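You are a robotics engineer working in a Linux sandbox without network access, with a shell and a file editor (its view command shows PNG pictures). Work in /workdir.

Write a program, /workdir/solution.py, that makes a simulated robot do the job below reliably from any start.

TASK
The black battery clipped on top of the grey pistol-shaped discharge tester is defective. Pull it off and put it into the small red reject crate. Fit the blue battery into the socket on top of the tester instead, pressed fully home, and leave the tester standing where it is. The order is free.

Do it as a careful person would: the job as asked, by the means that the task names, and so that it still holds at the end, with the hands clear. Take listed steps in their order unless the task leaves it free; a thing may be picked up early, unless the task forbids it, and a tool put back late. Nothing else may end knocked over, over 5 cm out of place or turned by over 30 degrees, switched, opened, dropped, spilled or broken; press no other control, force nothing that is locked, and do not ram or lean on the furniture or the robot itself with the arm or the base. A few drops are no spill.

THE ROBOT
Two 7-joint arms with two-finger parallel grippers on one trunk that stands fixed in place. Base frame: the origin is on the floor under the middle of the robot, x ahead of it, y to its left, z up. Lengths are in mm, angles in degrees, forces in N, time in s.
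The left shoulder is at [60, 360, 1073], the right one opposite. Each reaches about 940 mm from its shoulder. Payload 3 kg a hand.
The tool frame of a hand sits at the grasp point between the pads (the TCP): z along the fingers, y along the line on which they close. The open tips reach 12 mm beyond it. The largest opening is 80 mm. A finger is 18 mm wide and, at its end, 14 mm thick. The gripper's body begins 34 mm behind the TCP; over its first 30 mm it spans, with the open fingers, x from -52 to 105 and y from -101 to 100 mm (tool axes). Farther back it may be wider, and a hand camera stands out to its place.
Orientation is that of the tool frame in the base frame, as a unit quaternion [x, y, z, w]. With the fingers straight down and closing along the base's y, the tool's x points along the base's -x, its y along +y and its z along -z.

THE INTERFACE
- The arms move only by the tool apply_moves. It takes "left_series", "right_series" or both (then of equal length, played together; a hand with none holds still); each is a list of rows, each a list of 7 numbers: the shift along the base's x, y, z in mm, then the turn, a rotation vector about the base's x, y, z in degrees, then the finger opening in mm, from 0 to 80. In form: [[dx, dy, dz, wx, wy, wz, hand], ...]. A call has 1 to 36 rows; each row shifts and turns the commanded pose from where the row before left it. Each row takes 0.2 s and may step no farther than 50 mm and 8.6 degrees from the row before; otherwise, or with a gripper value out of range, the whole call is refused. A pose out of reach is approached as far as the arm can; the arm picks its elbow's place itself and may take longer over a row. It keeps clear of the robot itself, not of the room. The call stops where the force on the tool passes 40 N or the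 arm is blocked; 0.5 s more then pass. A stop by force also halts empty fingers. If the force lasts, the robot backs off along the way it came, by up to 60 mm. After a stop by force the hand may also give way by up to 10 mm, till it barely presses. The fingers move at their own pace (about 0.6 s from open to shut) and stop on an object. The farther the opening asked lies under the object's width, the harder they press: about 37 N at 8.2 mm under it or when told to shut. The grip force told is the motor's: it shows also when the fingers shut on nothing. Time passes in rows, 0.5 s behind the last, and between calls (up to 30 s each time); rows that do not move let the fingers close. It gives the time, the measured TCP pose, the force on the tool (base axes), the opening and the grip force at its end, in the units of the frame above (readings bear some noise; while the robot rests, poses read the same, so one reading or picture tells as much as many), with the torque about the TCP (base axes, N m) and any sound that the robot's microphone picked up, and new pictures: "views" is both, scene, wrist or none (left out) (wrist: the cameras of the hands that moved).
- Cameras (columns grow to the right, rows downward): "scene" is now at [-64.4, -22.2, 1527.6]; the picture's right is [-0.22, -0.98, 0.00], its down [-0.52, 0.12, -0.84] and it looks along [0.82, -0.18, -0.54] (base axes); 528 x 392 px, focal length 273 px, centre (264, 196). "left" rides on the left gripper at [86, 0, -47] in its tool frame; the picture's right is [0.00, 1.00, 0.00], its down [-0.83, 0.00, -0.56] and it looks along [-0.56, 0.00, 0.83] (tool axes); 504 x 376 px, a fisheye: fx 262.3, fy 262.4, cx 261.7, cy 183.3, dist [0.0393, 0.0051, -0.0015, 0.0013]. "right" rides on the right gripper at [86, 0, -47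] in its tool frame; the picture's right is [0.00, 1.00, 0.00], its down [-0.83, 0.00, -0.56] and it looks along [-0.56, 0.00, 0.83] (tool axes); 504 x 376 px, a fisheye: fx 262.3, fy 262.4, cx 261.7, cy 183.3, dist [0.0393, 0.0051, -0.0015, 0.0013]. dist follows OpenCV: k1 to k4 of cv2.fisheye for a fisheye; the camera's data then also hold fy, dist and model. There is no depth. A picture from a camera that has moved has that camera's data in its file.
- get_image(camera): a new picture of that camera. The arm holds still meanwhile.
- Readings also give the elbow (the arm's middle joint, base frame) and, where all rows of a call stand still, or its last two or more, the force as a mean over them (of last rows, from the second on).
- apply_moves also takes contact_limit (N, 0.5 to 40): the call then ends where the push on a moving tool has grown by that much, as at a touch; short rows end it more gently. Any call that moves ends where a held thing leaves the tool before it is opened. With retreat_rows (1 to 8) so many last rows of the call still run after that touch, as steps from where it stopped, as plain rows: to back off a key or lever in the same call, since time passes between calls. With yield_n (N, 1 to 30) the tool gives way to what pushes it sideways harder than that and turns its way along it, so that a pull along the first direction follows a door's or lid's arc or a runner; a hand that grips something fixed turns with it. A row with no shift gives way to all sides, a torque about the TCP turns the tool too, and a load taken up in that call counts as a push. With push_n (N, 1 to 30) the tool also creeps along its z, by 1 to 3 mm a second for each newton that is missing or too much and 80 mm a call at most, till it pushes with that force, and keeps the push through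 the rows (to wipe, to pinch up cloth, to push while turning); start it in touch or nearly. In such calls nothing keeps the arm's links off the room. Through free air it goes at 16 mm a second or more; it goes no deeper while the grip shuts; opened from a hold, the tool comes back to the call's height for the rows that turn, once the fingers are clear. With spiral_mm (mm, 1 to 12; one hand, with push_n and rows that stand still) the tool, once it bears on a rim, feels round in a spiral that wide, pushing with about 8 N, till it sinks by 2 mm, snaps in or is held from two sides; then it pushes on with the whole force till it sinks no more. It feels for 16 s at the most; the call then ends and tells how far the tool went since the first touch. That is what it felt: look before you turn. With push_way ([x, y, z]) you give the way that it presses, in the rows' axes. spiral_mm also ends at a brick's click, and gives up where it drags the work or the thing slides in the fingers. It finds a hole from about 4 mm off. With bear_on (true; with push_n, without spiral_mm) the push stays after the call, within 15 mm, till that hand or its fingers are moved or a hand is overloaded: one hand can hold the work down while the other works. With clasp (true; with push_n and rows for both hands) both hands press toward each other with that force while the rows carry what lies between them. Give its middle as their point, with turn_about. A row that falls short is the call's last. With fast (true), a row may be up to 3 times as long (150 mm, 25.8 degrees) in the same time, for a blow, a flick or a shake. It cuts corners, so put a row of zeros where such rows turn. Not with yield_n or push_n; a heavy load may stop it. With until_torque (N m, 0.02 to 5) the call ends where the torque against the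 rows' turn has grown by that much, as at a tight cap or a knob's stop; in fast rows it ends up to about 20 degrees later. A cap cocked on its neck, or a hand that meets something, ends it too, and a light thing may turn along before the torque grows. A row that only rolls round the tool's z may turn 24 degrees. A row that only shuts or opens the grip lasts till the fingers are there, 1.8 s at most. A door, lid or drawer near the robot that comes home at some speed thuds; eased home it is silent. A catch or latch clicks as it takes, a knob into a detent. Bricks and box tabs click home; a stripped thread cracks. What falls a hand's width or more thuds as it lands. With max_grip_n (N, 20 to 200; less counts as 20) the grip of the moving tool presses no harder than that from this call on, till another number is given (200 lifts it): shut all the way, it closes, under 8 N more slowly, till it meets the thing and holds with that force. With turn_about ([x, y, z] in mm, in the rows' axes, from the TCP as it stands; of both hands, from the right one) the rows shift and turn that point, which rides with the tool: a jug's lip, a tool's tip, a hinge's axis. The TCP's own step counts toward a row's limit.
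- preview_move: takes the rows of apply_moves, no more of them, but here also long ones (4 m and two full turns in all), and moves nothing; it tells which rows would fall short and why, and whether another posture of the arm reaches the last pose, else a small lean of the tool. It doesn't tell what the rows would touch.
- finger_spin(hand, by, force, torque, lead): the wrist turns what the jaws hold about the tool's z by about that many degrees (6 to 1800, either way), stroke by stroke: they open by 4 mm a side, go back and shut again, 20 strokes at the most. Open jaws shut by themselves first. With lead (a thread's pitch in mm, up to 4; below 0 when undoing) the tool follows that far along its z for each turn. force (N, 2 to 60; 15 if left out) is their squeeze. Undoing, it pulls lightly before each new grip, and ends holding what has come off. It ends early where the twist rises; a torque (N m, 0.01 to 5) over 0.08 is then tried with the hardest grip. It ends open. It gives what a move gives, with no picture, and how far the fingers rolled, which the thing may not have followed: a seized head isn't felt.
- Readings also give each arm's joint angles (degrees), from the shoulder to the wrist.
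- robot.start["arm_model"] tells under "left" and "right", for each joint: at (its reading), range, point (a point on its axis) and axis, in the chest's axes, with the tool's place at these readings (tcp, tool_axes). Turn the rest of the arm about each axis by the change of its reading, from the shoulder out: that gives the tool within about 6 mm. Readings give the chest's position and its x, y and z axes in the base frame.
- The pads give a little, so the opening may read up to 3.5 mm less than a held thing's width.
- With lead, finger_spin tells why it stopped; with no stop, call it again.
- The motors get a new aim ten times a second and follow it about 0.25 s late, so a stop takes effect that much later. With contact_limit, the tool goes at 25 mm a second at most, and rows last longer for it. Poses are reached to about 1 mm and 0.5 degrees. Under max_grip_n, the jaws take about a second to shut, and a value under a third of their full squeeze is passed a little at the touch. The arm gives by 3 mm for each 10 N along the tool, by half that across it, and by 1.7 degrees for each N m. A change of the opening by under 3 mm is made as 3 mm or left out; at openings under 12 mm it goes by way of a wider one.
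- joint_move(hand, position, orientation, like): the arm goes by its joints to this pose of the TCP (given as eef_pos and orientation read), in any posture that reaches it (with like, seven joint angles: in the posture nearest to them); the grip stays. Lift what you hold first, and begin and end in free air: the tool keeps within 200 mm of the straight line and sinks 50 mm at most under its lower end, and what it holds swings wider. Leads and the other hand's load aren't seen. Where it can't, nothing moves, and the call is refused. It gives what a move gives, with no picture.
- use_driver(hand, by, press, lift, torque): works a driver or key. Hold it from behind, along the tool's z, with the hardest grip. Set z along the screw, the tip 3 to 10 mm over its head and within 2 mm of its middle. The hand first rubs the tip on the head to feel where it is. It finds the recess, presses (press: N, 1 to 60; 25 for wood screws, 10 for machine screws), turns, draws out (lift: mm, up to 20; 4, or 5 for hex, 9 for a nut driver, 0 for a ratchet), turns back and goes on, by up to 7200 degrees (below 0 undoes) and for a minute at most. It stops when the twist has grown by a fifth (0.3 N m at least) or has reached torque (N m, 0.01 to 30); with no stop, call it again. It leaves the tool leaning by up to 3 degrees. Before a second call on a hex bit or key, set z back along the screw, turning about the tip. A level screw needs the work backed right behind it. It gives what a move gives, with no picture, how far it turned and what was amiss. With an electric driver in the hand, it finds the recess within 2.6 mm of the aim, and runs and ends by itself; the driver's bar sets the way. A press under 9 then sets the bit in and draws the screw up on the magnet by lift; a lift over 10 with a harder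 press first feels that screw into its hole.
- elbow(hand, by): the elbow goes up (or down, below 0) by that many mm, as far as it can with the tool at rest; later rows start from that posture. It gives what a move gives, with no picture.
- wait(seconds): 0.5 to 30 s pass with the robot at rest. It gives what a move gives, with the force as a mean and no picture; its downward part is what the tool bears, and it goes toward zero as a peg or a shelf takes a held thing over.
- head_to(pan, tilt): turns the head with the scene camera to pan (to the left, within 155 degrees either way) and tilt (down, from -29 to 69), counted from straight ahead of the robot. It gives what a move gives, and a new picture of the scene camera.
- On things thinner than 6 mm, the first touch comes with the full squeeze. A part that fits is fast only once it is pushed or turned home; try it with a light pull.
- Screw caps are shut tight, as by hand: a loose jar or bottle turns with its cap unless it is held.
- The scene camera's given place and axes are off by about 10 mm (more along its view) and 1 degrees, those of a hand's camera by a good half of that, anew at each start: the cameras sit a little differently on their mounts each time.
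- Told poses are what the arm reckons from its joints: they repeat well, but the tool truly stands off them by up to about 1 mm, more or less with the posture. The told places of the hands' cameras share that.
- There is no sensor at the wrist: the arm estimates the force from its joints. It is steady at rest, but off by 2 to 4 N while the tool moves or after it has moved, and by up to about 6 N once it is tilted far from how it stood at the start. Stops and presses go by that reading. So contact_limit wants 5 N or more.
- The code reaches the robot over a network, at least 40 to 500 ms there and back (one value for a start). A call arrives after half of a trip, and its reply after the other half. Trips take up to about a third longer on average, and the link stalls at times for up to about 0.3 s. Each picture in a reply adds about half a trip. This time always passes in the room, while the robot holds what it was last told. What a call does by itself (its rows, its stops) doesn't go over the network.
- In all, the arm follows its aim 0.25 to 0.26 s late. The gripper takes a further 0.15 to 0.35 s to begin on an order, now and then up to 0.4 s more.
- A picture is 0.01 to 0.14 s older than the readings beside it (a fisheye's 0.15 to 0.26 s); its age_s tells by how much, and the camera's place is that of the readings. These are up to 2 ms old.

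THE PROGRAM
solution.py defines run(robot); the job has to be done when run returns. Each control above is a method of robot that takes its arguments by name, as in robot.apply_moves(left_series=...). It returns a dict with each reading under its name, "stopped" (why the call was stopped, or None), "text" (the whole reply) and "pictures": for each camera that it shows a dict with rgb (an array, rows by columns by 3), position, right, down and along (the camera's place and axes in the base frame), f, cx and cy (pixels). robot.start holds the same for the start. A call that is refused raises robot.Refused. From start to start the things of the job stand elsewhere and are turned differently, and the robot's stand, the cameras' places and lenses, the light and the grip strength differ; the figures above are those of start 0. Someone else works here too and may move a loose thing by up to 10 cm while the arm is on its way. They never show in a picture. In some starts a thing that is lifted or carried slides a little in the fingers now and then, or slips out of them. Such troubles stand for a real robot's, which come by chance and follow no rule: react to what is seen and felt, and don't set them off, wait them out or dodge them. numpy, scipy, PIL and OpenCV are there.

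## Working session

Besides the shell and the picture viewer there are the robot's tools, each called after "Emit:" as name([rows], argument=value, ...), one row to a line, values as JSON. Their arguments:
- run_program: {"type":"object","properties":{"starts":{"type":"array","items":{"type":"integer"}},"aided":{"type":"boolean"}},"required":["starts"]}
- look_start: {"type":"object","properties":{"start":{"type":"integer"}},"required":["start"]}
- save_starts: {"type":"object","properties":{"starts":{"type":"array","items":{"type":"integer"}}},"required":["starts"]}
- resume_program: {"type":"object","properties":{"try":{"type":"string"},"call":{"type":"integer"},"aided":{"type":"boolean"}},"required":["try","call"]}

Start 0 reads:
clock: 0.0
left_eef_pos: [467.3, 130.1, 1354.1]
left_orientation: [0.001, 1.0, 0.0, 0.0]
left_wrist_force: [0.0, 0.0, 0.0]
left_moment: [0.0, 0.0, 0.0]
left_finger_gap: 80.0
left_gripper_force: 0.1
left_joint angles: [19.4, -10.9, 8.5, 88.4, 1.6, 102.3, 28.0]
left_elbow: [75.1, 342.1, 1398.9]
right_eef_pos: [441.9, -276.0, 1270.7]
right_orientation: [0.0, 1.0, 0.0, 0.0]
right_wrist_force: [0.0, 0.0, 0.0]
right_moment: [0.0, 0.0, 0.0]
right_finger_gap: 80.0
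right_gripper_force: 0.1
right_joint angles: [5.2, -28.9, 5.2, 118.0, 2.5, 90.9, 9.8]
right_elbow: [-21.0, -359.9, 1389.1]
chest position: [0.1, -0.0, 1073.0]
chest axes: [[1.0, 0.0, 0.0], [0.0, 1.0, 0.0], [0.0, 0.0, 1.0]]
head pan, tilt: [-12.5, 32.5]
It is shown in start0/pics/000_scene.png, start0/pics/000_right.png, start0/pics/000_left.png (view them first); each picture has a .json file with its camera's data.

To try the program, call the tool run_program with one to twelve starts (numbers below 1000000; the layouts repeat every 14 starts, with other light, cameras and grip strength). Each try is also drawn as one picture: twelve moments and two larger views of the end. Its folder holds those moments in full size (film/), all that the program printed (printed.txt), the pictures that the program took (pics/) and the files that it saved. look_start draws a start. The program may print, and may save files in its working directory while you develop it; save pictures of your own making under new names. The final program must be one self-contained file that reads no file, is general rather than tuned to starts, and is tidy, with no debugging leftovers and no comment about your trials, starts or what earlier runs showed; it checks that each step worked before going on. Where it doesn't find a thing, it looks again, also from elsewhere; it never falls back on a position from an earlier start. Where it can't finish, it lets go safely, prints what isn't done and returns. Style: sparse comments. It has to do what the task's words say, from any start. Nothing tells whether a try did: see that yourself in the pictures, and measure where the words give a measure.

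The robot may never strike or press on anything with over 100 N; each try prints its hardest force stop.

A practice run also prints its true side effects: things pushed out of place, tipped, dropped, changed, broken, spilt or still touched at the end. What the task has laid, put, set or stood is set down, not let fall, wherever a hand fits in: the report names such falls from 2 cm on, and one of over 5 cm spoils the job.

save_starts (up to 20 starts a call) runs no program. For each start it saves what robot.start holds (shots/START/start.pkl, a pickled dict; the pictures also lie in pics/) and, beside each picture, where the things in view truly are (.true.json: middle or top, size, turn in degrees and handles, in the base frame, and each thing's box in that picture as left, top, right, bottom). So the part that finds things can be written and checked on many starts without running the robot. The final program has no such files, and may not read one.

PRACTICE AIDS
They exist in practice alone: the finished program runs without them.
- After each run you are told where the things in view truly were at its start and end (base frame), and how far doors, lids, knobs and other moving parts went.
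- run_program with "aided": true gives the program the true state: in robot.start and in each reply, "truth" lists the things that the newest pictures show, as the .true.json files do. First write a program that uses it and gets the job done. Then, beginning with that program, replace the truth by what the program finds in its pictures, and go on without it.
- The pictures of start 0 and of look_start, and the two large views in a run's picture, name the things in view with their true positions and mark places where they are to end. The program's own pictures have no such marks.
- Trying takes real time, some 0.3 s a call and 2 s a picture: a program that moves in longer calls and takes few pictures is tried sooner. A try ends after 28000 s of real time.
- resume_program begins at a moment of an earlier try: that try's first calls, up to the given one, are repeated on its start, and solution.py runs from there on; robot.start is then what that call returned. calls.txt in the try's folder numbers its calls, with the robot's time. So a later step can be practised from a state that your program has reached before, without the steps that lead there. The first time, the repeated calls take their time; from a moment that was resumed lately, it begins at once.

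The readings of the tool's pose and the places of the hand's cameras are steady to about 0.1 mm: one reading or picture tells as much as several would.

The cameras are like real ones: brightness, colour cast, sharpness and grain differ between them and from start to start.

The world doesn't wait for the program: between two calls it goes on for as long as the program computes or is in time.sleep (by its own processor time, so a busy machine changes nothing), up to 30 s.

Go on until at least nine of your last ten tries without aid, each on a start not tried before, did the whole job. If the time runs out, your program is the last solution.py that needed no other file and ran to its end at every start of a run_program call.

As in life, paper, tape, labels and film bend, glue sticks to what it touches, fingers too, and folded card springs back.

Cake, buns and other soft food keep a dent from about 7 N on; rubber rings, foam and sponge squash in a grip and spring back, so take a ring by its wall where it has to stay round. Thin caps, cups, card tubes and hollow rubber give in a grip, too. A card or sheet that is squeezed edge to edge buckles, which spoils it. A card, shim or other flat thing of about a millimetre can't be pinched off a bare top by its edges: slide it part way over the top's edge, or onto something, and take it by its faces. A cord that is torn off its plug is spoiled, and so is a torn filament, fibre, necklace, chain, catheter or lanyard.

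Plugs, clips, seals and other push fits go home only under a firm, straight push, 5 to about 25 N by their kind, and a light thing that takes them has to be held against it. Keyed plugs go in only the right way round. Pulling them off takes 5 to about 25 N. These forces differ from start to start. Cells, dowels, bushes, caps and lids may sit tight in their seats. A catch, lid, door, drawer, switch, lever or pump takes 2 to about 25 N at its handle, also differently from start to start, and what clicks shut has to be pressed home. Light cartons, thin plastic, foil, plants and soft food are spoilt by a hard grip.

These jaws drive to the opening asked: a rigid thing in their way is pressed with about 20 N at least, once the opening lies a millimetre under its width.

```bash
cd /workdir; ls -laR . | head -50; for f in start0/pics/*.json; do echo $f; cat $f; echo; done; python3 -c "import cv2, scipy, numpy, sys; print(cv2.__version__, scipy.__version__, numpy.__version__, sys.version)"; nproc; free -g
```

```text
.:
total 16
drwxr-xr-x  4 agent agent 4096 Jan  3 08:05 .
drwxr-xr-x 22 root  root  4096 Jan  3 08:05 ..
drwxr-xr-x  2 agent agent 4096 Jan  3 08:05 pics
drwxr-xr-x  3 agent agent 4096 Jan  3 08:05 start0

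./pics:
total 8
drwxr-xr-x 2 agent agent 4096 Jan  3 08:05 .
drwxr-xr-x 4 agent agent 4096 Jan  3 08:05 ..

./start0:
total 12
drwxr-xr-x 3 agent agent 4096 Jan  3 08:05 .
drwxr-xr-x 4 agent agent 4096 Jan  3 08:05 ..
drwxr-xr-x 2 agent agent 4096 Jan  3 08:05 pics

./start0/pics:
total 872
drwxr-xr-x 2 agent agent   4096 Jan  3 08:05 .
drwxr-xr-x 3 agent agent   4096 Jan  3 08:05 ..
-rw-r--r-- 1 agent agent    267 Jan  1  1970 000_left.json
-rw-r--r-- 1 agent agent 289669 Jan  1  1970 000_left.png
-rw-r--r-- 1 agent agent    268 Jan  1  1970 000_right.json
-rw-r--r-- 1 agent agent 238569 Jan  1  1970 000_right.png
-rw-r--r-- 1 agent agent    197 Jan  1  1970 000_scene.json
-rw-r--r-- 1 agent agent 337468 Jan  1  1970 000_scene.png
start0/pics/000_left.json
{"position": [383.1, 128.8, 1402.1], "right": [-0.0001, 1.0, 0.0003], "down": [0.8272, -0.0, 0.5618], "along": [0.5618, 0.0003, -0.8272], "f": 262.3, "cx": 261.7, "cy": 183.3, "fy": 262.4, "dist": [0.0393, 0.0051, -0.0015, 0.0013], "model": "fisheye", "age_s": 0.161}
start0/pics/000_right.json
{"position": [356.8, -276.3, 1317.9], "right": [-0.0011, 1.0, -0.0002], "down": [0.8271, 0.001, 0.5621], "along": [0.5621, 0.0004, -0.8271], "f": 262.3, "cx": 261.7, "cy": 183.3, "fy": 262.4, "dist": [0.0393, 0.0051, -0.0015, 0.0013], "model": "fisheye", "age_s": 0.2}
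start0/pics/000_scene.json
{"position": [-64.4, -22.2, 1527.6], "right": [-0.2173, -0.9761, 0.0], "down": [-0.5246, 0.1168, -0.8433], "along": [0.8231, -0.1832, -0.5375], "f": 273.2, "cx": 264.0, "cy": 196.0, "age_s": 0.033}
4.12.0 1.16.1 2.3.5 3.13.15 (main, Aug  5 2026, 12:25:43) [GCC 15.3.0]
2
               total        used        free      shared  buff/cache   available
Mem:               3           0           3           0           0           3
Swap:              0           0           0
```

View /workdir/start0/pics/000_scene.png

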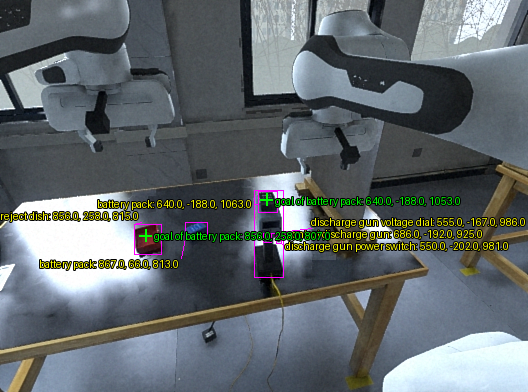

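View /workdir/start0/pics/000_right.png

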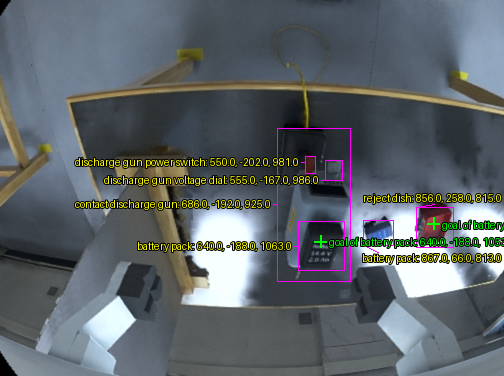

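View /workdir/start0/pics/000_left.png

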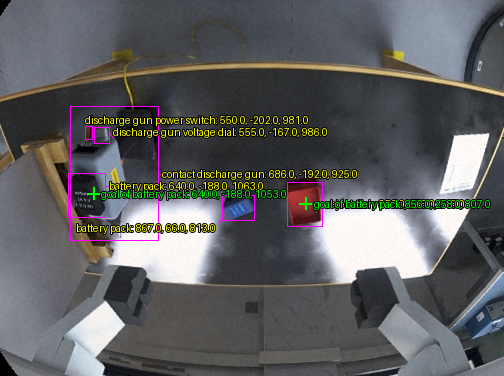

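Emit:
save_starts(starts=[0,1,2,3,4,5,6,7,8,9,10,11,12,13,14,15,16,17,18,19])

```text
shots/0: start.pkl, pics/000_scene.true.json, pics/000_right.true.json, pics/000_left.true.json
shots/1: start.pkl, pics/000_scene.true.json, pics/000_right.true.json, pics/000_left.true.json
shots/2: start.pkl, pics/000_scene.true.json, pics/000_right.true.json, pics/000_left.true.json
shots/3: start.pkl, pics/000_scene.true.json, pics/000_right.true.json, pics/000_left.true.json
shots/4: start.pkl, pics/000_scene.true.json, pics/000_right.true.json, pics/000_left.true.json
shots/5: start.pkl, pics/000_scene.true.json, pics/000_right.true.json, pics/000_left.true.json
shots/6: start.pkl, pics/000_scene.true.json, pics/000_right.true.json, pics/000_left.true.json
shots/7: start.pkl, pics/000_scene.true.json, pics/000_right.true.json, pics/000_left.true.json
shots/8: start.pkl, pics/000_scene.true.json, pics/000_right.true.json, pics/000_left.true.json
shots/9: start.pkl, pics/000_scene.true.json, pics/000_right.true.json, pics/000_left.true.json
shots/10: start.pkl, pics/000_scene.true.json, pics/000_right.true.json, pics/000_left.true.json
shots/11: start.pkl, pics/000_scene.true.json, pics/000_right.true.json, pics/000_left.true.json
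shots/12: start.pkl, pics/000_scene.true.json, pics/000_right.true.json, pics/000_left.true.json
shots/13: start.pkl, pics/000_scene.true.json, pics/000_right.true.json, pics/000_left.true.json
shots/14: start.pkl, pics/000_scene.true.json, pics/000_right.true.json, pics/000_left.true.json
shots/15: start.pkl, pics/000_scene.true.json, pics/000_right.true.json, pics/000_left.true.json
shots/16: start.pkl, pics/000_scene.true.json, pics/000_right.true.json, pics/000_left.true.json
shots/17: start.pkl, pics/000_scene.true.json, pics/000_right.true.json, pics/000_left.true.json
shots/18: start.pkl, pics/000_scene.true.json, pics/000_right.true.json, pics/000_left.true.json
shots/19: start.pkl, pics/000_scene.true.json, pics/000_right.true.json, pics/000_left.true.json
```

Emit:
look_start(start=1)

```text
clock: 0.0
left_eef_pos: [478.2, 81.8, 1316.5]
left_orientation: [0.0, 1.0, 0.0, 0.0]
left_wrist_force: [0.0, 0.0, 0.0]
left_moment: [0.0, 0.0, 0.0]
left_finger_gap: 80.0
left_gripper_force: 0.0
left_joint angles: [27.0, -7.2, 6.0, 90.5, 0.8, 96.7, 33.0]
left_elbow: [93.2, 333.1, 1396.7]
right_eef_pos: [412.9, -256.1, 1347.8]
right_orientation: [0.001, 1.0, 0.0, 0.0]
right_wrist_force: [0.0, 0.0, 0.0]
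right_moment: [0.0, 0.0, 0.0]
right_finger_gap: 80.0
right_gripper_force: 0.1
right_joint angles: [7.8, -28.4, 5.7, 105.6, 2.7, 102.7, 13.4]
right_elbow: [-19.0, -363.1, 1390.0]
chest position: [0.1, -0.1, 1073.1]
chest axes: [[1.0, 0.0, 0.0], [0.0, 1.0, 0.0], [0.0, 0.0, 1.0]]
head pan, tilt: [-10.6, 45.0]
pictures: runs/002_start1/pics/000_scene.png, runs/002_start1/pics/000_right.png, runs/002_start1/pics/000_left.png
```

```bash
cd /workdir; cat shots/0/pics/000_scene.true.json; echo; cat shots/0/pics/000_right.true.json; echo; python3 -c "
import pickle
d=pickle.load(open('shots/0/start.pkl','rb'))
for k,v in d.items():
    if k=='pictures':
        for c,p in v.items(): print(c,{a:(b if a!='rgb' else b.shape) for a,b in p.items()})
    else: print(k,':',v)
"
```

```text
{"time_s": 0.0, "things": [{"name": "contact discharge gun", "centre": [686.0, -192.0, 925.0], "size": [90.0, 243.0, 250.0], "yaw": 86.0, "tilt": 0, "foot_top_z": [800.0, 1050.0], "box": [254, 190, 283, 277]}, {"name": "battery pack", "centre": [640.0, -188.0, 1063.0], "size": [50.0, 80.0, 26.0], "yaw": 86.0, "tilt": 0, "foot_top_z": [1050.0, 1076.0], "box": [258, 191, 277, 212]}, {"name": "reject dish", "centre": [856.0, 258.0, 815.0], "size": [130.0, 90.0, 30.0], "yaw": 11.0, "tilt": 0, "foot_top_z": [800.0, 830.0], "box": [134, 224, 161, 254]}, {"name": "battery pack", "centre": [867.0, 66.0, 813.0], "size": [50.0, 80.0, 26.0], "yaw": 26.0, "tilt": 0, "foot_top_z": [800.0, 826.0], "box": [185, 222, 207, 238]}, {"name": "discharge gun power switch", "centre": [550.0, -202.0, 981.0], "handles": [[543.0, -201.0, 978.0]], "moves": "turns", "axis": [0.08, 1.0, 0.0], "pivot": [563.0, -203.0, 987.0], "now": -0.0, "shut_open": [0.0, 48.0], "box": [276, 235, 281, 243]}, {"name": "discharge gun voltage dial",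 "centre": [555.0, -167.0, 986.0], "handles": [[547.0, -167.0, 986.0]], "moves": "turns", "axis": [1.0, -0.08, 0.0], "pivot": [566.0, -168.0, 986.0], "now": 0.0, "shut_open": [0.0, 180.0], "box": [263, 233, 271, 242]}]}
{"time_s": 0.0, "things": [{"name": "contact discharge gun", "centre": [686.0, -192.0, 925.0], "size": [90.0, 243.0, 250.0], "yaw": 86.0, "tilt": 0, "foot_top_z": [800.0, 1050.0], "box": [277, 128, 350, 281]}, {"name": "battery pack", "centre": [640.0, -188.0, 1063.0], "size": [50.0, 80.0, 26.0], "yaw": 86.0, "tilt": 0, "foot_top_z": [1050.0, 1076.0], "box": [298, 221, 344, 270]}, {"name": "reject dish", "centre": [856.0, 258.0, 815.0], "size": [130.0, 90.0, 30.0], "yaw": 11.0, "tilt": 0, "foot_top_z": [800.0, 830.0], "box": [416, 207, 453, 247]}, {"name": "battery pack", "centre": [867.0, 66.0, 813.0], "size": [50.0, 80.0, 26.0], "yaw": 26.0, "tilt": 0, "foot_top_z": [800.0, 826.0], "box": [363, 220, 393, 245]}, {"name": "discharge gun power switch", "centre": [550.0, -202.0, 981.0], "handles": [[543.0, -201.0, 978.0]], "moves": "turns", "axis": [0.08, 1.0, 0.0], "pivot": [563.0, -203.0, 987.0], "now": -0.0, "shut_open": [0.0, 48.0], "box": [305, 156, 315, 173]}, {"name": "discharge gun voltage dial", "centre": [555.0, -167.0, 986.0], "handles": [[547.0, -167.0, 986.0]], "moves": "turns", "axis": [1.0, -0.08, 0.0], "pivot": [566.0, -168.0, 986.0], "now": 0.0, "shut_open": [0.0, 180.0], "box": [325, 160, 342, 180]}]}
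stopped : None
text : clock: 0.0
left_eef_pos: [467.3, 130.1, 1354.1]
left_orientation: [0.001, 1.0, 0.0, 0.0]
left_wrist_force: [0.0, 0.0, 0.0]
left_moment: [0.0, 0.0, 0.0]
left_finger_gap: 80.0
left_gripper_force: 0.1
left_joint angles: [19.4, -10.9, 8.5, 88.4, 1.6, 102.3, 28.0]
left_elbow: [75.1, 342.1, 1398.9]
right_eef_pos: [441.9, -276.0, 1270.7]
right_orientation: [0.0, 1.0, 0.0, 0.0]
right_wrist_force: [0.0, 0.0, 0.0]
right_moment: [0.0, 0.0, 0.0]
right_finger_gap: 80.0
right_gripper_force: 0.1
right_joint angles: [5.2, -28.9, 5.2, 118.0, 2.5, 90.9, 9.8]
right_elbow: [-21.0, -359.9, 1389.1]
chest position: [0.1, -0.0, 1073.0]
chest axes: [[1.0, 0.0, 0.0], [0.0, 1.0, 0.0], [0.0, 0.0, 1.0]]
head pan, tilt: [-12.5, 32.5]
clock : 0.0
left_eef_pos : [467.3, 130.1, 1354.1]
left_orientation : [0.001, 1.0, 0.0, 0.0]
left_wrist_force : [0.0, 0.0, 0.0]
left_moment : [0.0, 0.0, 0.0]
left_finger_gap : 80.0
left_gripper_force : 0.1
left_joint angles : [19.4, -10.9, 8.5, 88.4, 1.6, 102.3, 28.0]
left_elbow : [75.1, 342.1, 1398.9]
right_eef_pos : [441.9, -276.0, 1270.7]
right_orientation : [0.0, 1.0, 0.0, 0.0]
right_wrist_force : [0.0, 0.0, 0.0]
right_moment : [0.0, 0.0, 0.0]
right_finger_gap : 80.0
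right_gripper_force : 0.1
right_joint angles : [5.2, -28.9, 5.2, 118.0, 2.5, 90.9, 9.8]
right_elbow : [-21.0, -359.9, 1389.1]
chest position : [0.1, -0.0, 1073.0]
chest axes : [[1.0, 0.0, 0.0], [0.0, 1.0, 0.0], [0.0, 0.0, 1.0]]
head pan, tilt : [-12.5, 32.5]
scene {'position': array([ -64.4,  -22.2, 1527.6]), 'right': array([-0.2173, -0.9761,  0.    ]), 'down': array([-0.5246,  0.1168, -0.8433]), 'along': array([ 0.8231, -0.1832, -0.5375]), 'f': 273.2, 'cx': 264.0, 'cy': 196.0, 'age_s': 0.033, 'rgb': (392, 528, 3)}
right {'position': array([ 356.8, -276.3, 1317.9]), 'right': array([-1.1e-03,  1.0e+00, -2.0e-04]), 'down': array([0.8271, 0.001 , 0.5621]), 'along': array([ 5.621e-01,  4.000e-04, -8.271e-01]), 'f': 262.3, 'cx': 261.7, 'cy': 183.3, 'fy': 262.4, 'dist': array([ 0.0393,  0.0051, -0.0015,  0.0013]), 'model': 'fisheye', 'age_s': 0.2, 'rgb': (376, 504, 3)}
left {'position': array([ 383.1,  128.8, 1402.1]), 'right': array([-1.e-04,  1.e+00,  3.e-04]), 'down': array([ 0.8272, -0.    ,  0.5618]), 'along': array([ 5.618e-01,  3.000e-04, -8.272e-01]), 'f': 262.3, 'cx': 261.7, 'cy': 183.3, 'fy': 262.4, 'dist': array([ 0.0393,  0.0051, -0.0015,  0.0013]), 'model': 'fisheye', 'age_s': 0.161, 'rgb': (376, 504, 3)}
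arm_model : {'left': {'at': [19.39, -10.87, 8.49, 88.44, 1.63, 102.35, 28.02], 'range': [[-164.0, 164.0], [-99.0, 99.0], [-164.0, 164.0], [6.0, 174.0], [-164.0, 164.0], [-33.0, 179.0], [-209.0, 119.0]], 'point': [[60.0, 360.0, 0.0], [60.0, 360.0, 0.0], [3.8, 379.8, 310.3], [75.3, 341.7, 325.7], [389.8, 171.3, 488.2], [389.8, 171.3, 488.2], [467.3, 130.0, 381.1]], 'axis': [[0.0, 0.0, -1.0], [0.332, 0.9433, 0.0], [0.1778, -0.0626, -0.9821], [0.4651, 0.8848, 0.0278], [-0.8621, 0.4598, -0.2132], [0.4706, 0.8824, 0.0001], [0.0005, -0.0004, 1.0]], 'slides': [False, False, False, False, False, False, False], 'tcp': [467.3, 130.0, 281.1], 'tool_axes': [[-1.0, 0.001, 0.0005], [0.001, 1.0, 0.0004], [-0.0005, 0.0004, -1.0]]}, 'right': {'at': [5.23, -28.94, 5.21, 117.97, 2.52, 90.86, 9.82], 'range': [[-164.0, 164.0], [-99.0, 99.0], [-164.0, 164.0], [6.0, 174.0], [-164.0, 164.0], [-33.0, 179.0], [-209.0, 119.0]], 'point': [[60.0, -360.0, 0.0], [60.0, -360.0, 0.0], [-92.3, -373.9, 276.5], [-21.3, -359.9, 316.3], [355.1, -291.0, 404.5], [355.1, -291.0, 404.5], [441.8, -276.0, 297.5]], 'axis': [[0.0, 0.0, 1.0], [-0.0912, 0.9958, 0.0], [-0.4818, -0.0441, 0.8752], [-0.1699, 0.9845, -0.0439], [0.9852, 0.1707, 0.0151], [-0.1707, 0.9853, 0.0001], [0.0001, 0.0001, -1.0]], 'slides': [False, False, False, False, False, False, False], 'tcp': [441.9, -276.0, 197.5], 'tool_axes': [[-1.0, -0.0002, -0.0001], [-0.0002, 1.0, 0.0001], [0.0001, 0.0001, -1.0]]}}
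```

```bash
cd /workdir; mkdir -p tmp; cat > mont.py <<'E'
import sys,cv2,numpy as np
def mont(files,out,cols=3,scale=1.0,label=True):
    ims=[]
    for f in files:
        im=cv2.imread(f) if isinstance(f,str) else f
        im=cv2.resize(im,None,fx=scale,fy=scale,interpolation=cv2.INTER_CUBIC)
        if label and isinstance(f,str): cv2.putText(im,f[-34:],(3,12),0,0.4,(0,255,255),1)
        ims.append(im)
    h=max(i.shape[0] for i in ims);w=max(i.shape[1] for i in ims)
    rows=(len(ims)+cols-1)//cols
    M=np.zeros((rows*h,cols*w,3),np.uint8)
    for k,i in enumerate(ims):
        M[k//cols*h:k//cols*h+i.shape[0],k%cols*w:k%cols*w+i.shape[1]]=i
    cv2.imwrite(out,M)
if __name__=='__main__':
    mont(sys.argv[4:],sys.argv[1],int(sys.argv[2]),float(sys.argv[3]))
E
python3 mont.py tmp/m.png 4 0.95 $(for i in $(seq 0 13); do echo shots/$i/pics/000_scene.png; done)
```

```text
(no output)
```

View /workdir/tmp/m.png

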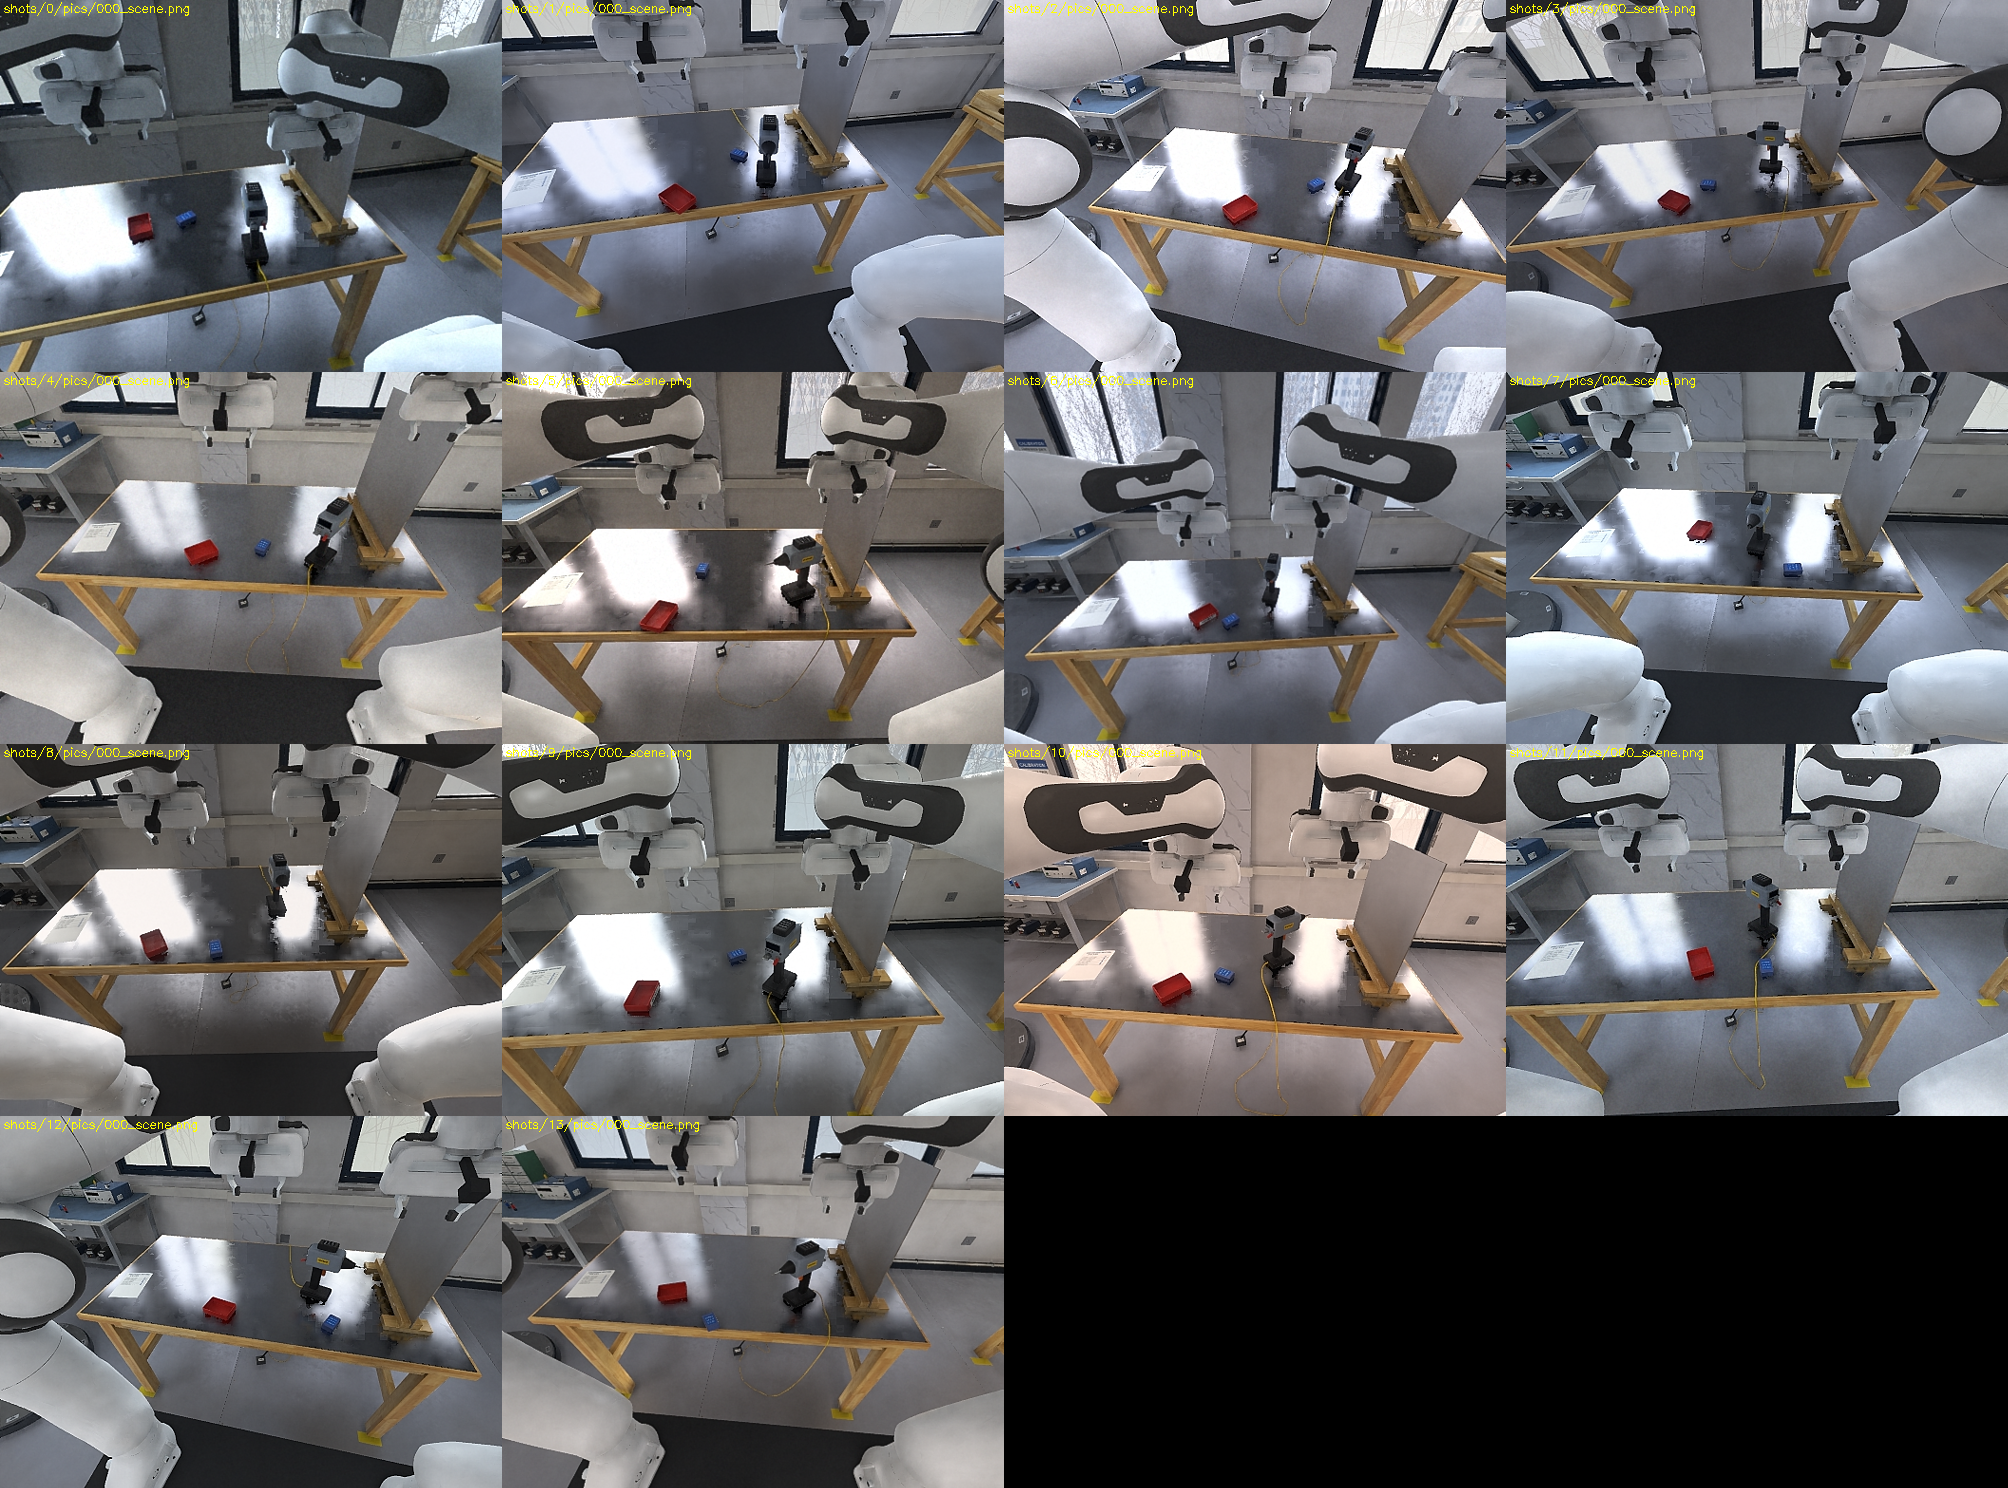

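```bash
cd /workdir; python3 -c "
import json,pickle,numpy as np
for s in range(20):
    T={}
    d=pickle.load(open(f'shots/{s}/start.pkl','rb'))
    for c in ['scene','left','right']:
        for t in json.load(open(f'shots/{s}/pics/000_{c}.true.json'))['things']:
            n=t['name']
            if n=='battery pack': n='old' if t['centre'][2]>900 else 'new'
            T[n]=t
    print(s,' | '.join(f\"{n[-4:]} {[int(v) for v in T[n]['centre']]} {T[n].get('yaw')} {[int(v) for v in T[n]['size']]}\" for n in ['contact discharge gun','old','new','reject dish'] if n in T), [k for k in T if k not in ['contact discharge gun','old','new','reject dish'] and 'gun' not in k])
for s in range(20):
    d=pickle.load(open(f'shots/{s}/start.pkl','rb'))
    print(s,d['left_eef_pos'],d['right_eef_pos'],[(c,p['rgb'].shape[:2],p['f'],p.get('model')) for c,p in d['pictures'].items()], d['pictures']['scene']['position'], d['pictures']['left']['position']-d['left_eef_pos'],d['pictures']['left']['along'],d['chest position'])
"; python3 mont.py tmp/m.png 4 0.95 $(for i in $(seq 0 13); do echo shots/$i/pics/000_right.png; done)
```

```text
0  gun [686, -192, 925] 86.0 [90, 243, 250] | old [640, -188, 1063] 86.0 [50, 80, 26] | new [867, 66, 813] 26.0 [50, 80, 26] | dish [856, 258, 815] 11.0 [130, 90, 30] []
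1  gun [634, -212, 925] -104.0 [90, 243, 250] | old [679, -223, 1063] -104.0 [50, 80, 26] | new [834, -121, 813] 142.0 [50, 80, 26] | dish [587, 162, 815] 41.0 [130, 90, 30] []
2  gun [938, -263, 925] 64.0 [90, 243, 250] | old [896, -243, 1063] 64.0 [50, 80, 26] | new [827, -85, 813] 46.0 [50, 80, 26] | dish [591, 234, 815] 142.0 [130, 90, 30] []
3  gun [849, -170, 925] 162.0 [90, 243, 250] | old [835, -214, 1063] 162.0 [50, 80, 26] | new [723, 144, 813] -13.0 [50, 80, 26] | dish [625, 306, 815] 56.0 [130, 90, 30] []
4  gun [676, -307, 925] 50.0 [90, 243, 250] | old [640, -277, 1063] 50.0 [50, 80, 26] | new [684, -17, 813] -115.0 [50, 80, 26] | dish [630, 255, 815] 124.0 [130, 90, 30] []
5  gun [668, -172, 925] -157.0 [90, 243, 250] | old [686, -215, 1063] -157.0 [50, 80, 26] | new [842, 231, 813] 83.0 [50, 80, 26] | dish [544, 348, 815] 164.0 [130, 90, 30] []
6  gun [787, -157, 925] -109.0 [90, 243, 250] | old [831, -172, 1063] -109.0 [50, 80, 26] | new [649, 58, 813] -145.0 [50, 80, 26] | dish [699, 200, 815] -52.0 [130, 90, 30] []
7  gun [695, 47, 925] -104.0 [90, 243, 250] | old [740, 36, 1063] -104.0 [50, 80, 26] | new [579, -122, 813] -175.0 [50, 80, 26] | dish [831, 351, 815] 166.0 [130, 90, 30] []
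8  gun [797, -142, 925] -85.0 [90, 243, 250] | old [843, -138, 1063] -85.0 [50, 80, 26] | new [551, 147, 813] 103.0 [50, 80, 26] | dish [591, 421, 815] 30.0 [130, 90, 30] []
9  gun [706, -179, 925] 52.0 [90, 243, 250] | old [669, -151, 1063] 52.0 [50, 80, 26] | new [843, 23, 813] -158.0 [50, 80, 26] | dish [626, 374, 815] -4.0 [130, 90, 30] []
10  gun [868, -101, 925] 37.0 [90, 243, 250] | old [840, -64, 1063] 37.0 [50, 80, 26] | new [694, 185, 813] 160.0 [50, 80, 26] | dish [601, 385, 815] 135.0 [130, 90, 30] []
11  gun [924, -33, 925] 128.0 [90, 243, 250] | old [887, -61, 1063] 128.0 [50, 80, 26] | new [616, -64, 813] -86.0 [50, 80, 26] | dish [662, 206, 815] -161.0 [130, 90, 30] []
12  gun [799, -176, 925] -20.0 [90, 243, 250] | old [815, -132, 1063] -20.0 [50, 80, 26] | new [615, -186, 813] 61.0 [50, 80, 26] | dish [615, 308, 815] 76.0 [130, 90, 30] []
13  gun [662, -111, 925] -141.0 [90, 243, 250] | old [691, -147, 1063] -141.0 [50, 80, 26] | new [506, 222, 813] -59.0 [50, 80, 26] | dish [677, 443, 815] 108.0 [130, 90, 30] []
14  gun [686, -192, 925] 85.0 [90, 243, 250] | old [640, -188, 1063] 85.0 [50, 80, 26] | new [867, 66, 813] 26.0 [50, 80, 26] | dish [856, 258, 815] 11.0 [130, 90, 30] []
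15  gun [634, -212, 925] -104.0 [90, 243, 250] | old [679, -223, 1063] -104.0 [50, 80, 26] | new [834, -121, 813] 142.0 [50, 80, 26] | dish [587, 162, 815] 41.0 [130, 90, 30] []
16  gun [938, -263, 925] 64.0 [90, 243, 250] | old [896, -243, 1063] 64.0 [50, 80, 26] | new [827, -85, 813] 46.0 [50, 80, 26] | dish [591, 234, 815] 142.0 [130, 90, 30] []
17  gun [849, -170, 925] 162.0 [90, 243, 250] | old [835, -214, 1063] 162.0 [50, 80, 26] | new [723, 144, 813] -13.0 [50, 80, 26] | dish [625, 306, 815] 56.0 [130, 90, 30] []
18  gun [676, -307, 925] 50.0 [90, 243, 250] | old [640, -277, 1063] 50.0 [50, 80, 26] | new [684, -17, 813] -115.0 [50, 80, 26] | dish [630, 255, 815] 124.0 [130, 90, 30] []
19  gun [668, -172, 925] -157.0 [90, 243, 250] | old [686, -215, 1063] -157.0 [50, 80, 26] | new [842, 231, 813] 83.0 [50, 80, 26] | dish [544, 348, 815] 164.0 [130, 90, 30] []
0 [467.3, 130.1, 1354.1] [441.9, -276.0, 1270.7] [('scene', (392, 528), 273.2, None), ('right', (376, 504), 262.3, 'fisheye'), ('left', (376, 504), 262.3, 'fisheye')] [ -64.4  -22.2 1527.6] [-84.2  -1.3  48. ] [ 5.618e-01  3.000e-04 -8.272e-01] [0.1, -0.0, 1073.0]
1 [478.2, 81.8, 1316.5] [412.9, -256.1, 1347.8] [('scene', (392, 528), 240.8, None), ('right', (376, 504), 262.3, 'fisheye'), ('left', (376, 504), 262.3, 'fisheye')] [ -73.7  -16.9 1506.2] [-84.4  -1.   47.8] [ 5.618e-01 -6.000e-04 -8.273e-01] [0.1, -0.1, 1073.1]
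2 [479.9, 69.7, 1313.2] [533.2, -372.0, 1308.7] [('scene', (392, 528), 238.8, None), ('right', (376, 504), 262.3, 'fisheye'), ('left', (376, 504), 262.3, 'fisheye')] [ -69.4   20.5 1515.1] [-84.   -1.1  47.7] [ 0.5614 -0.0018 -0.8275] [0.2, -0.1, 1073.0]
3 [467.2, 131.2, 1342.7] [568.0, -341.2, 1285.0] [('scene', (392, 528), 198.5, None), ('right', (376, 504), 262.3, 'fisheye'), ('left', (376, 504), 262.3, 'fisheye')] [ -70.5  -13.2 1510.4] [-84.4  -1.1  47.9] [ 5.620e-01 -5.000e-04 -8.272e-01] [-0.1, 0.2, 1073.1]
4 [477.5, 83.9, 1327.9] [541.8, -414.6, 1332.3] [('scene', (392, 528), 238.2, None), ('right', (376, 504), 262.3, 'fisheye'), ('left', (376, 504), 262.3, 'fisheye')] [ -72.7    4.  1505.3] [-84.1  -0.9  47.9] [ 0.5635 -0.0027 -0.8261] [0.0, 0.0, 1073.0]
5 [519.8, 170.4, 1283.6] [566.0, -265.2, 1284.0] [('scene', (392, 528), 240.5, None), ('right', (376, 504), 262.3, 'fisheye'), ('left', (376, 504), 262.3, 'fisheye')] [ -63.1   -2.1 1524.3] [-84.2  -1.   48.1] [ 0.5615 -0.0014 -0.8274] [0.1, 0.0, 1073.0]
6 [522.5, 138.6, 1292.8] [445.7, -191.5, 1343.6] [('scene', (392, 528), 200.1, None), ('right', (376, 504), 262.3, 'fisheye'), ('left', (376, 504), 262.3, 'fisheye')] [ -59.4   -8.1 1537.1] [-84.3  -0.9  47.7] [ 5.611e-01 -2.000e-04 -8.277e-01] [-0.0, -0.1, 1072.9]
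7 [437.2, 277.4, 1308.3] [444.9, -194.0, 1340.1] [('scene', (392, 528), 227.3, None), ('right', (376, 504), 262.3, 'fisheye'), ('left', (376, 504), 262.3, 'fisheye')] [ -71.2    4.1 1507.8] [-84.   -1.3  47.7] [ 5.600e-01  8.000e-04 -8.285e-01] [-0.0, -0.0, 1073.1]
8 [501.5, 193.8, 1292.0] [457.5, -159.3, 1321.4] [('scene', (392, 528), 233.4, None), ('right', (376, 504), 262.3, 'fisheye'), ('left', (376, 504), 262.3, 'fisheye')] [-7.0800e+01 -6.0000e-01  1.5084e+03] [-84.2  -1.4  47.8] [ 5.613e-01 -7.000e-04 -8.277e-01] [-0.0, 0.2, 1072.9]
9 [457.0, 162.3, 1328.0] [515.2, -255.0, 1280.4] [('scene', (392, 528), 272.8, None), ('right', (376, 504), 262.3, 'fisheye'), ('left', (376, 504), 262.3, 'fisheye')] [ -61.9   -4.9 1527.8] [-84.2  -1.2  47.8] [ 5.631e-01  6.000e-04 -8.264e-01] [-0.0, -0.0, 1073.0]
10 [451.8, 176.9, 1290.6] [466.9, -132.0, 1359.2] [('scene', (392, 528), 243.3, None), ('right', (376, 504), 262.3, 'fisheye'), ('left', (376, 504), 262.3, 'fisheye')] [ -61.8    7.5 1528.7] [-84.5  -1.3  47.5] [ 5.662e-01  8.000e-04 -8.243e-01] [0.1, 0.0, 1072.8]
11 [541.1, 240.6, 1272.4] [539.0, -199.0, 1265.9] [('scene', (392, 528), 256.9, None), ('right', (376, 504), 262.3, 'fisheye'), ('left', (376, 504), 262.3, 'fisheye')] [ -65.1   -3.3 1519.7] [-84.2  -1.1  47.9] [ 5.638e-01 -6.000e-04 -8.259e-01] [-0.0, -0.1, 1073.1]
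12 [471.9, 113.0, 1365.0] [423.2, -237.3, 1352.6] [('scene', (392, 528), 234.9, None), ('right', (376, 504), 262.3, 'fisheye'), ('left', (376, 504), 262.3, 'fisheye')] [ -70.4   18.5 1512.3] [-84.3  -1.2  47.7] [ 0.5626  0.     -0.8267] [-0.1, 0.1, 1073.0]
13 [517.3, 184.8, 1335.7] [549.4, -196.5, 1266.2] [('scene', (392, 528), 229.4, None), ('right', (376, 504), 262.3, 'fisheye'), ('left', (376, 504), 262.3, 'fisheye')] [ -70.9    7.2 1508.8] [-84.4  -1.1  48.1] [ 0.5611 -0.0011 -0.8278] [-0.2, -0.0, 1073.1]
14 [468.8, 125.4, 1343.1] [505.1, -251.7, 1262.2] [('scene', (392, 528), 222.7, None), ('right', (376, 504), 262.3, 'fisheye'), ('left', (376, 504), 262.3, 'fisheye')] [ -73.6  -15.7 1506.1] [-84.3  -1.   47.6] [ 5.633e-01  4.000e-04 -8.262e-01] [-0.1, 0.1, 1072.9]
15 [473.4, 104.3, 1288.1] [451.1, -376.0, 1312.3] [('scene', (392, 528), 264.5, None), ('right', (376, 504), 262.3, 'fisheye'), ('left', (376, 504), 262.3, 'fisheye')] [ -65.2    2.2 1519.4] [-84.2  -1.3  47.6] [ 5.627e-01 -5.000e-04 -8.267e-01] [-0.2, -0.1, 1072.7]
16 [475.6, 97.1, 1290.7] [466.9, -324.6, 1297.8] [('scene', (392, 528), 200.6, None), ('right', (376, 504), 262.3, 'fisheye'), ('left', (376, 504), 262.3, 'fisheye')] [ -64.1  -12.2 1523.8] [-84.2  -1.   47.7] [ 0.5621  0.0021 -0.827 ] [-0.1, -0.0, 1073.2]
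17 [491.0, 171.7, 1297.4] [433.1, -216.7, 1367.3] [('scene', (392, 528), 245.4, None), ('right', (376, 504), 262.3, 'fisheye'), ('left', (376, 504), 262.3, 'fisheye')] [-6.0800e+01 -3.0000e-01  1.5313e+03] [-84.9  -1.3  47.5] [ 5.621e-01 -3.000e-04 -8.271e-01] [0.0, -0.0, 1073.0]
18 [543.1, 88.2, 1298.5] [546.7, -352.0, 1363.4] [('scene', (392, 528), 267.0, None), ('right', (376, 504), 262.3, 'fisheye'), ('left', (376, 504), 262.3, 'fisheye')] [ -62.    -6.4 1528. ] [-84.1  -1.1  48. ] [ 0.5608 -0.0014 -0.828 ] [-0.1, -0.1, 1073.0]
19 [585.7, 164.6, 1284.7] [563.5, -325.9, 1323.4] [('scene', (392, 528), 199.3, None), ('right', (376, 504), 262.3, 'fisheye'), ('left', (376, 504), 262.3, 'fisheye')] [ -76.4    7.7 1500.2] [-84.3  -1.1  48. ] [ 5.626e-01  1.000e-04 -8.267e-01] [0.0, 0.0, 1073.1]
```

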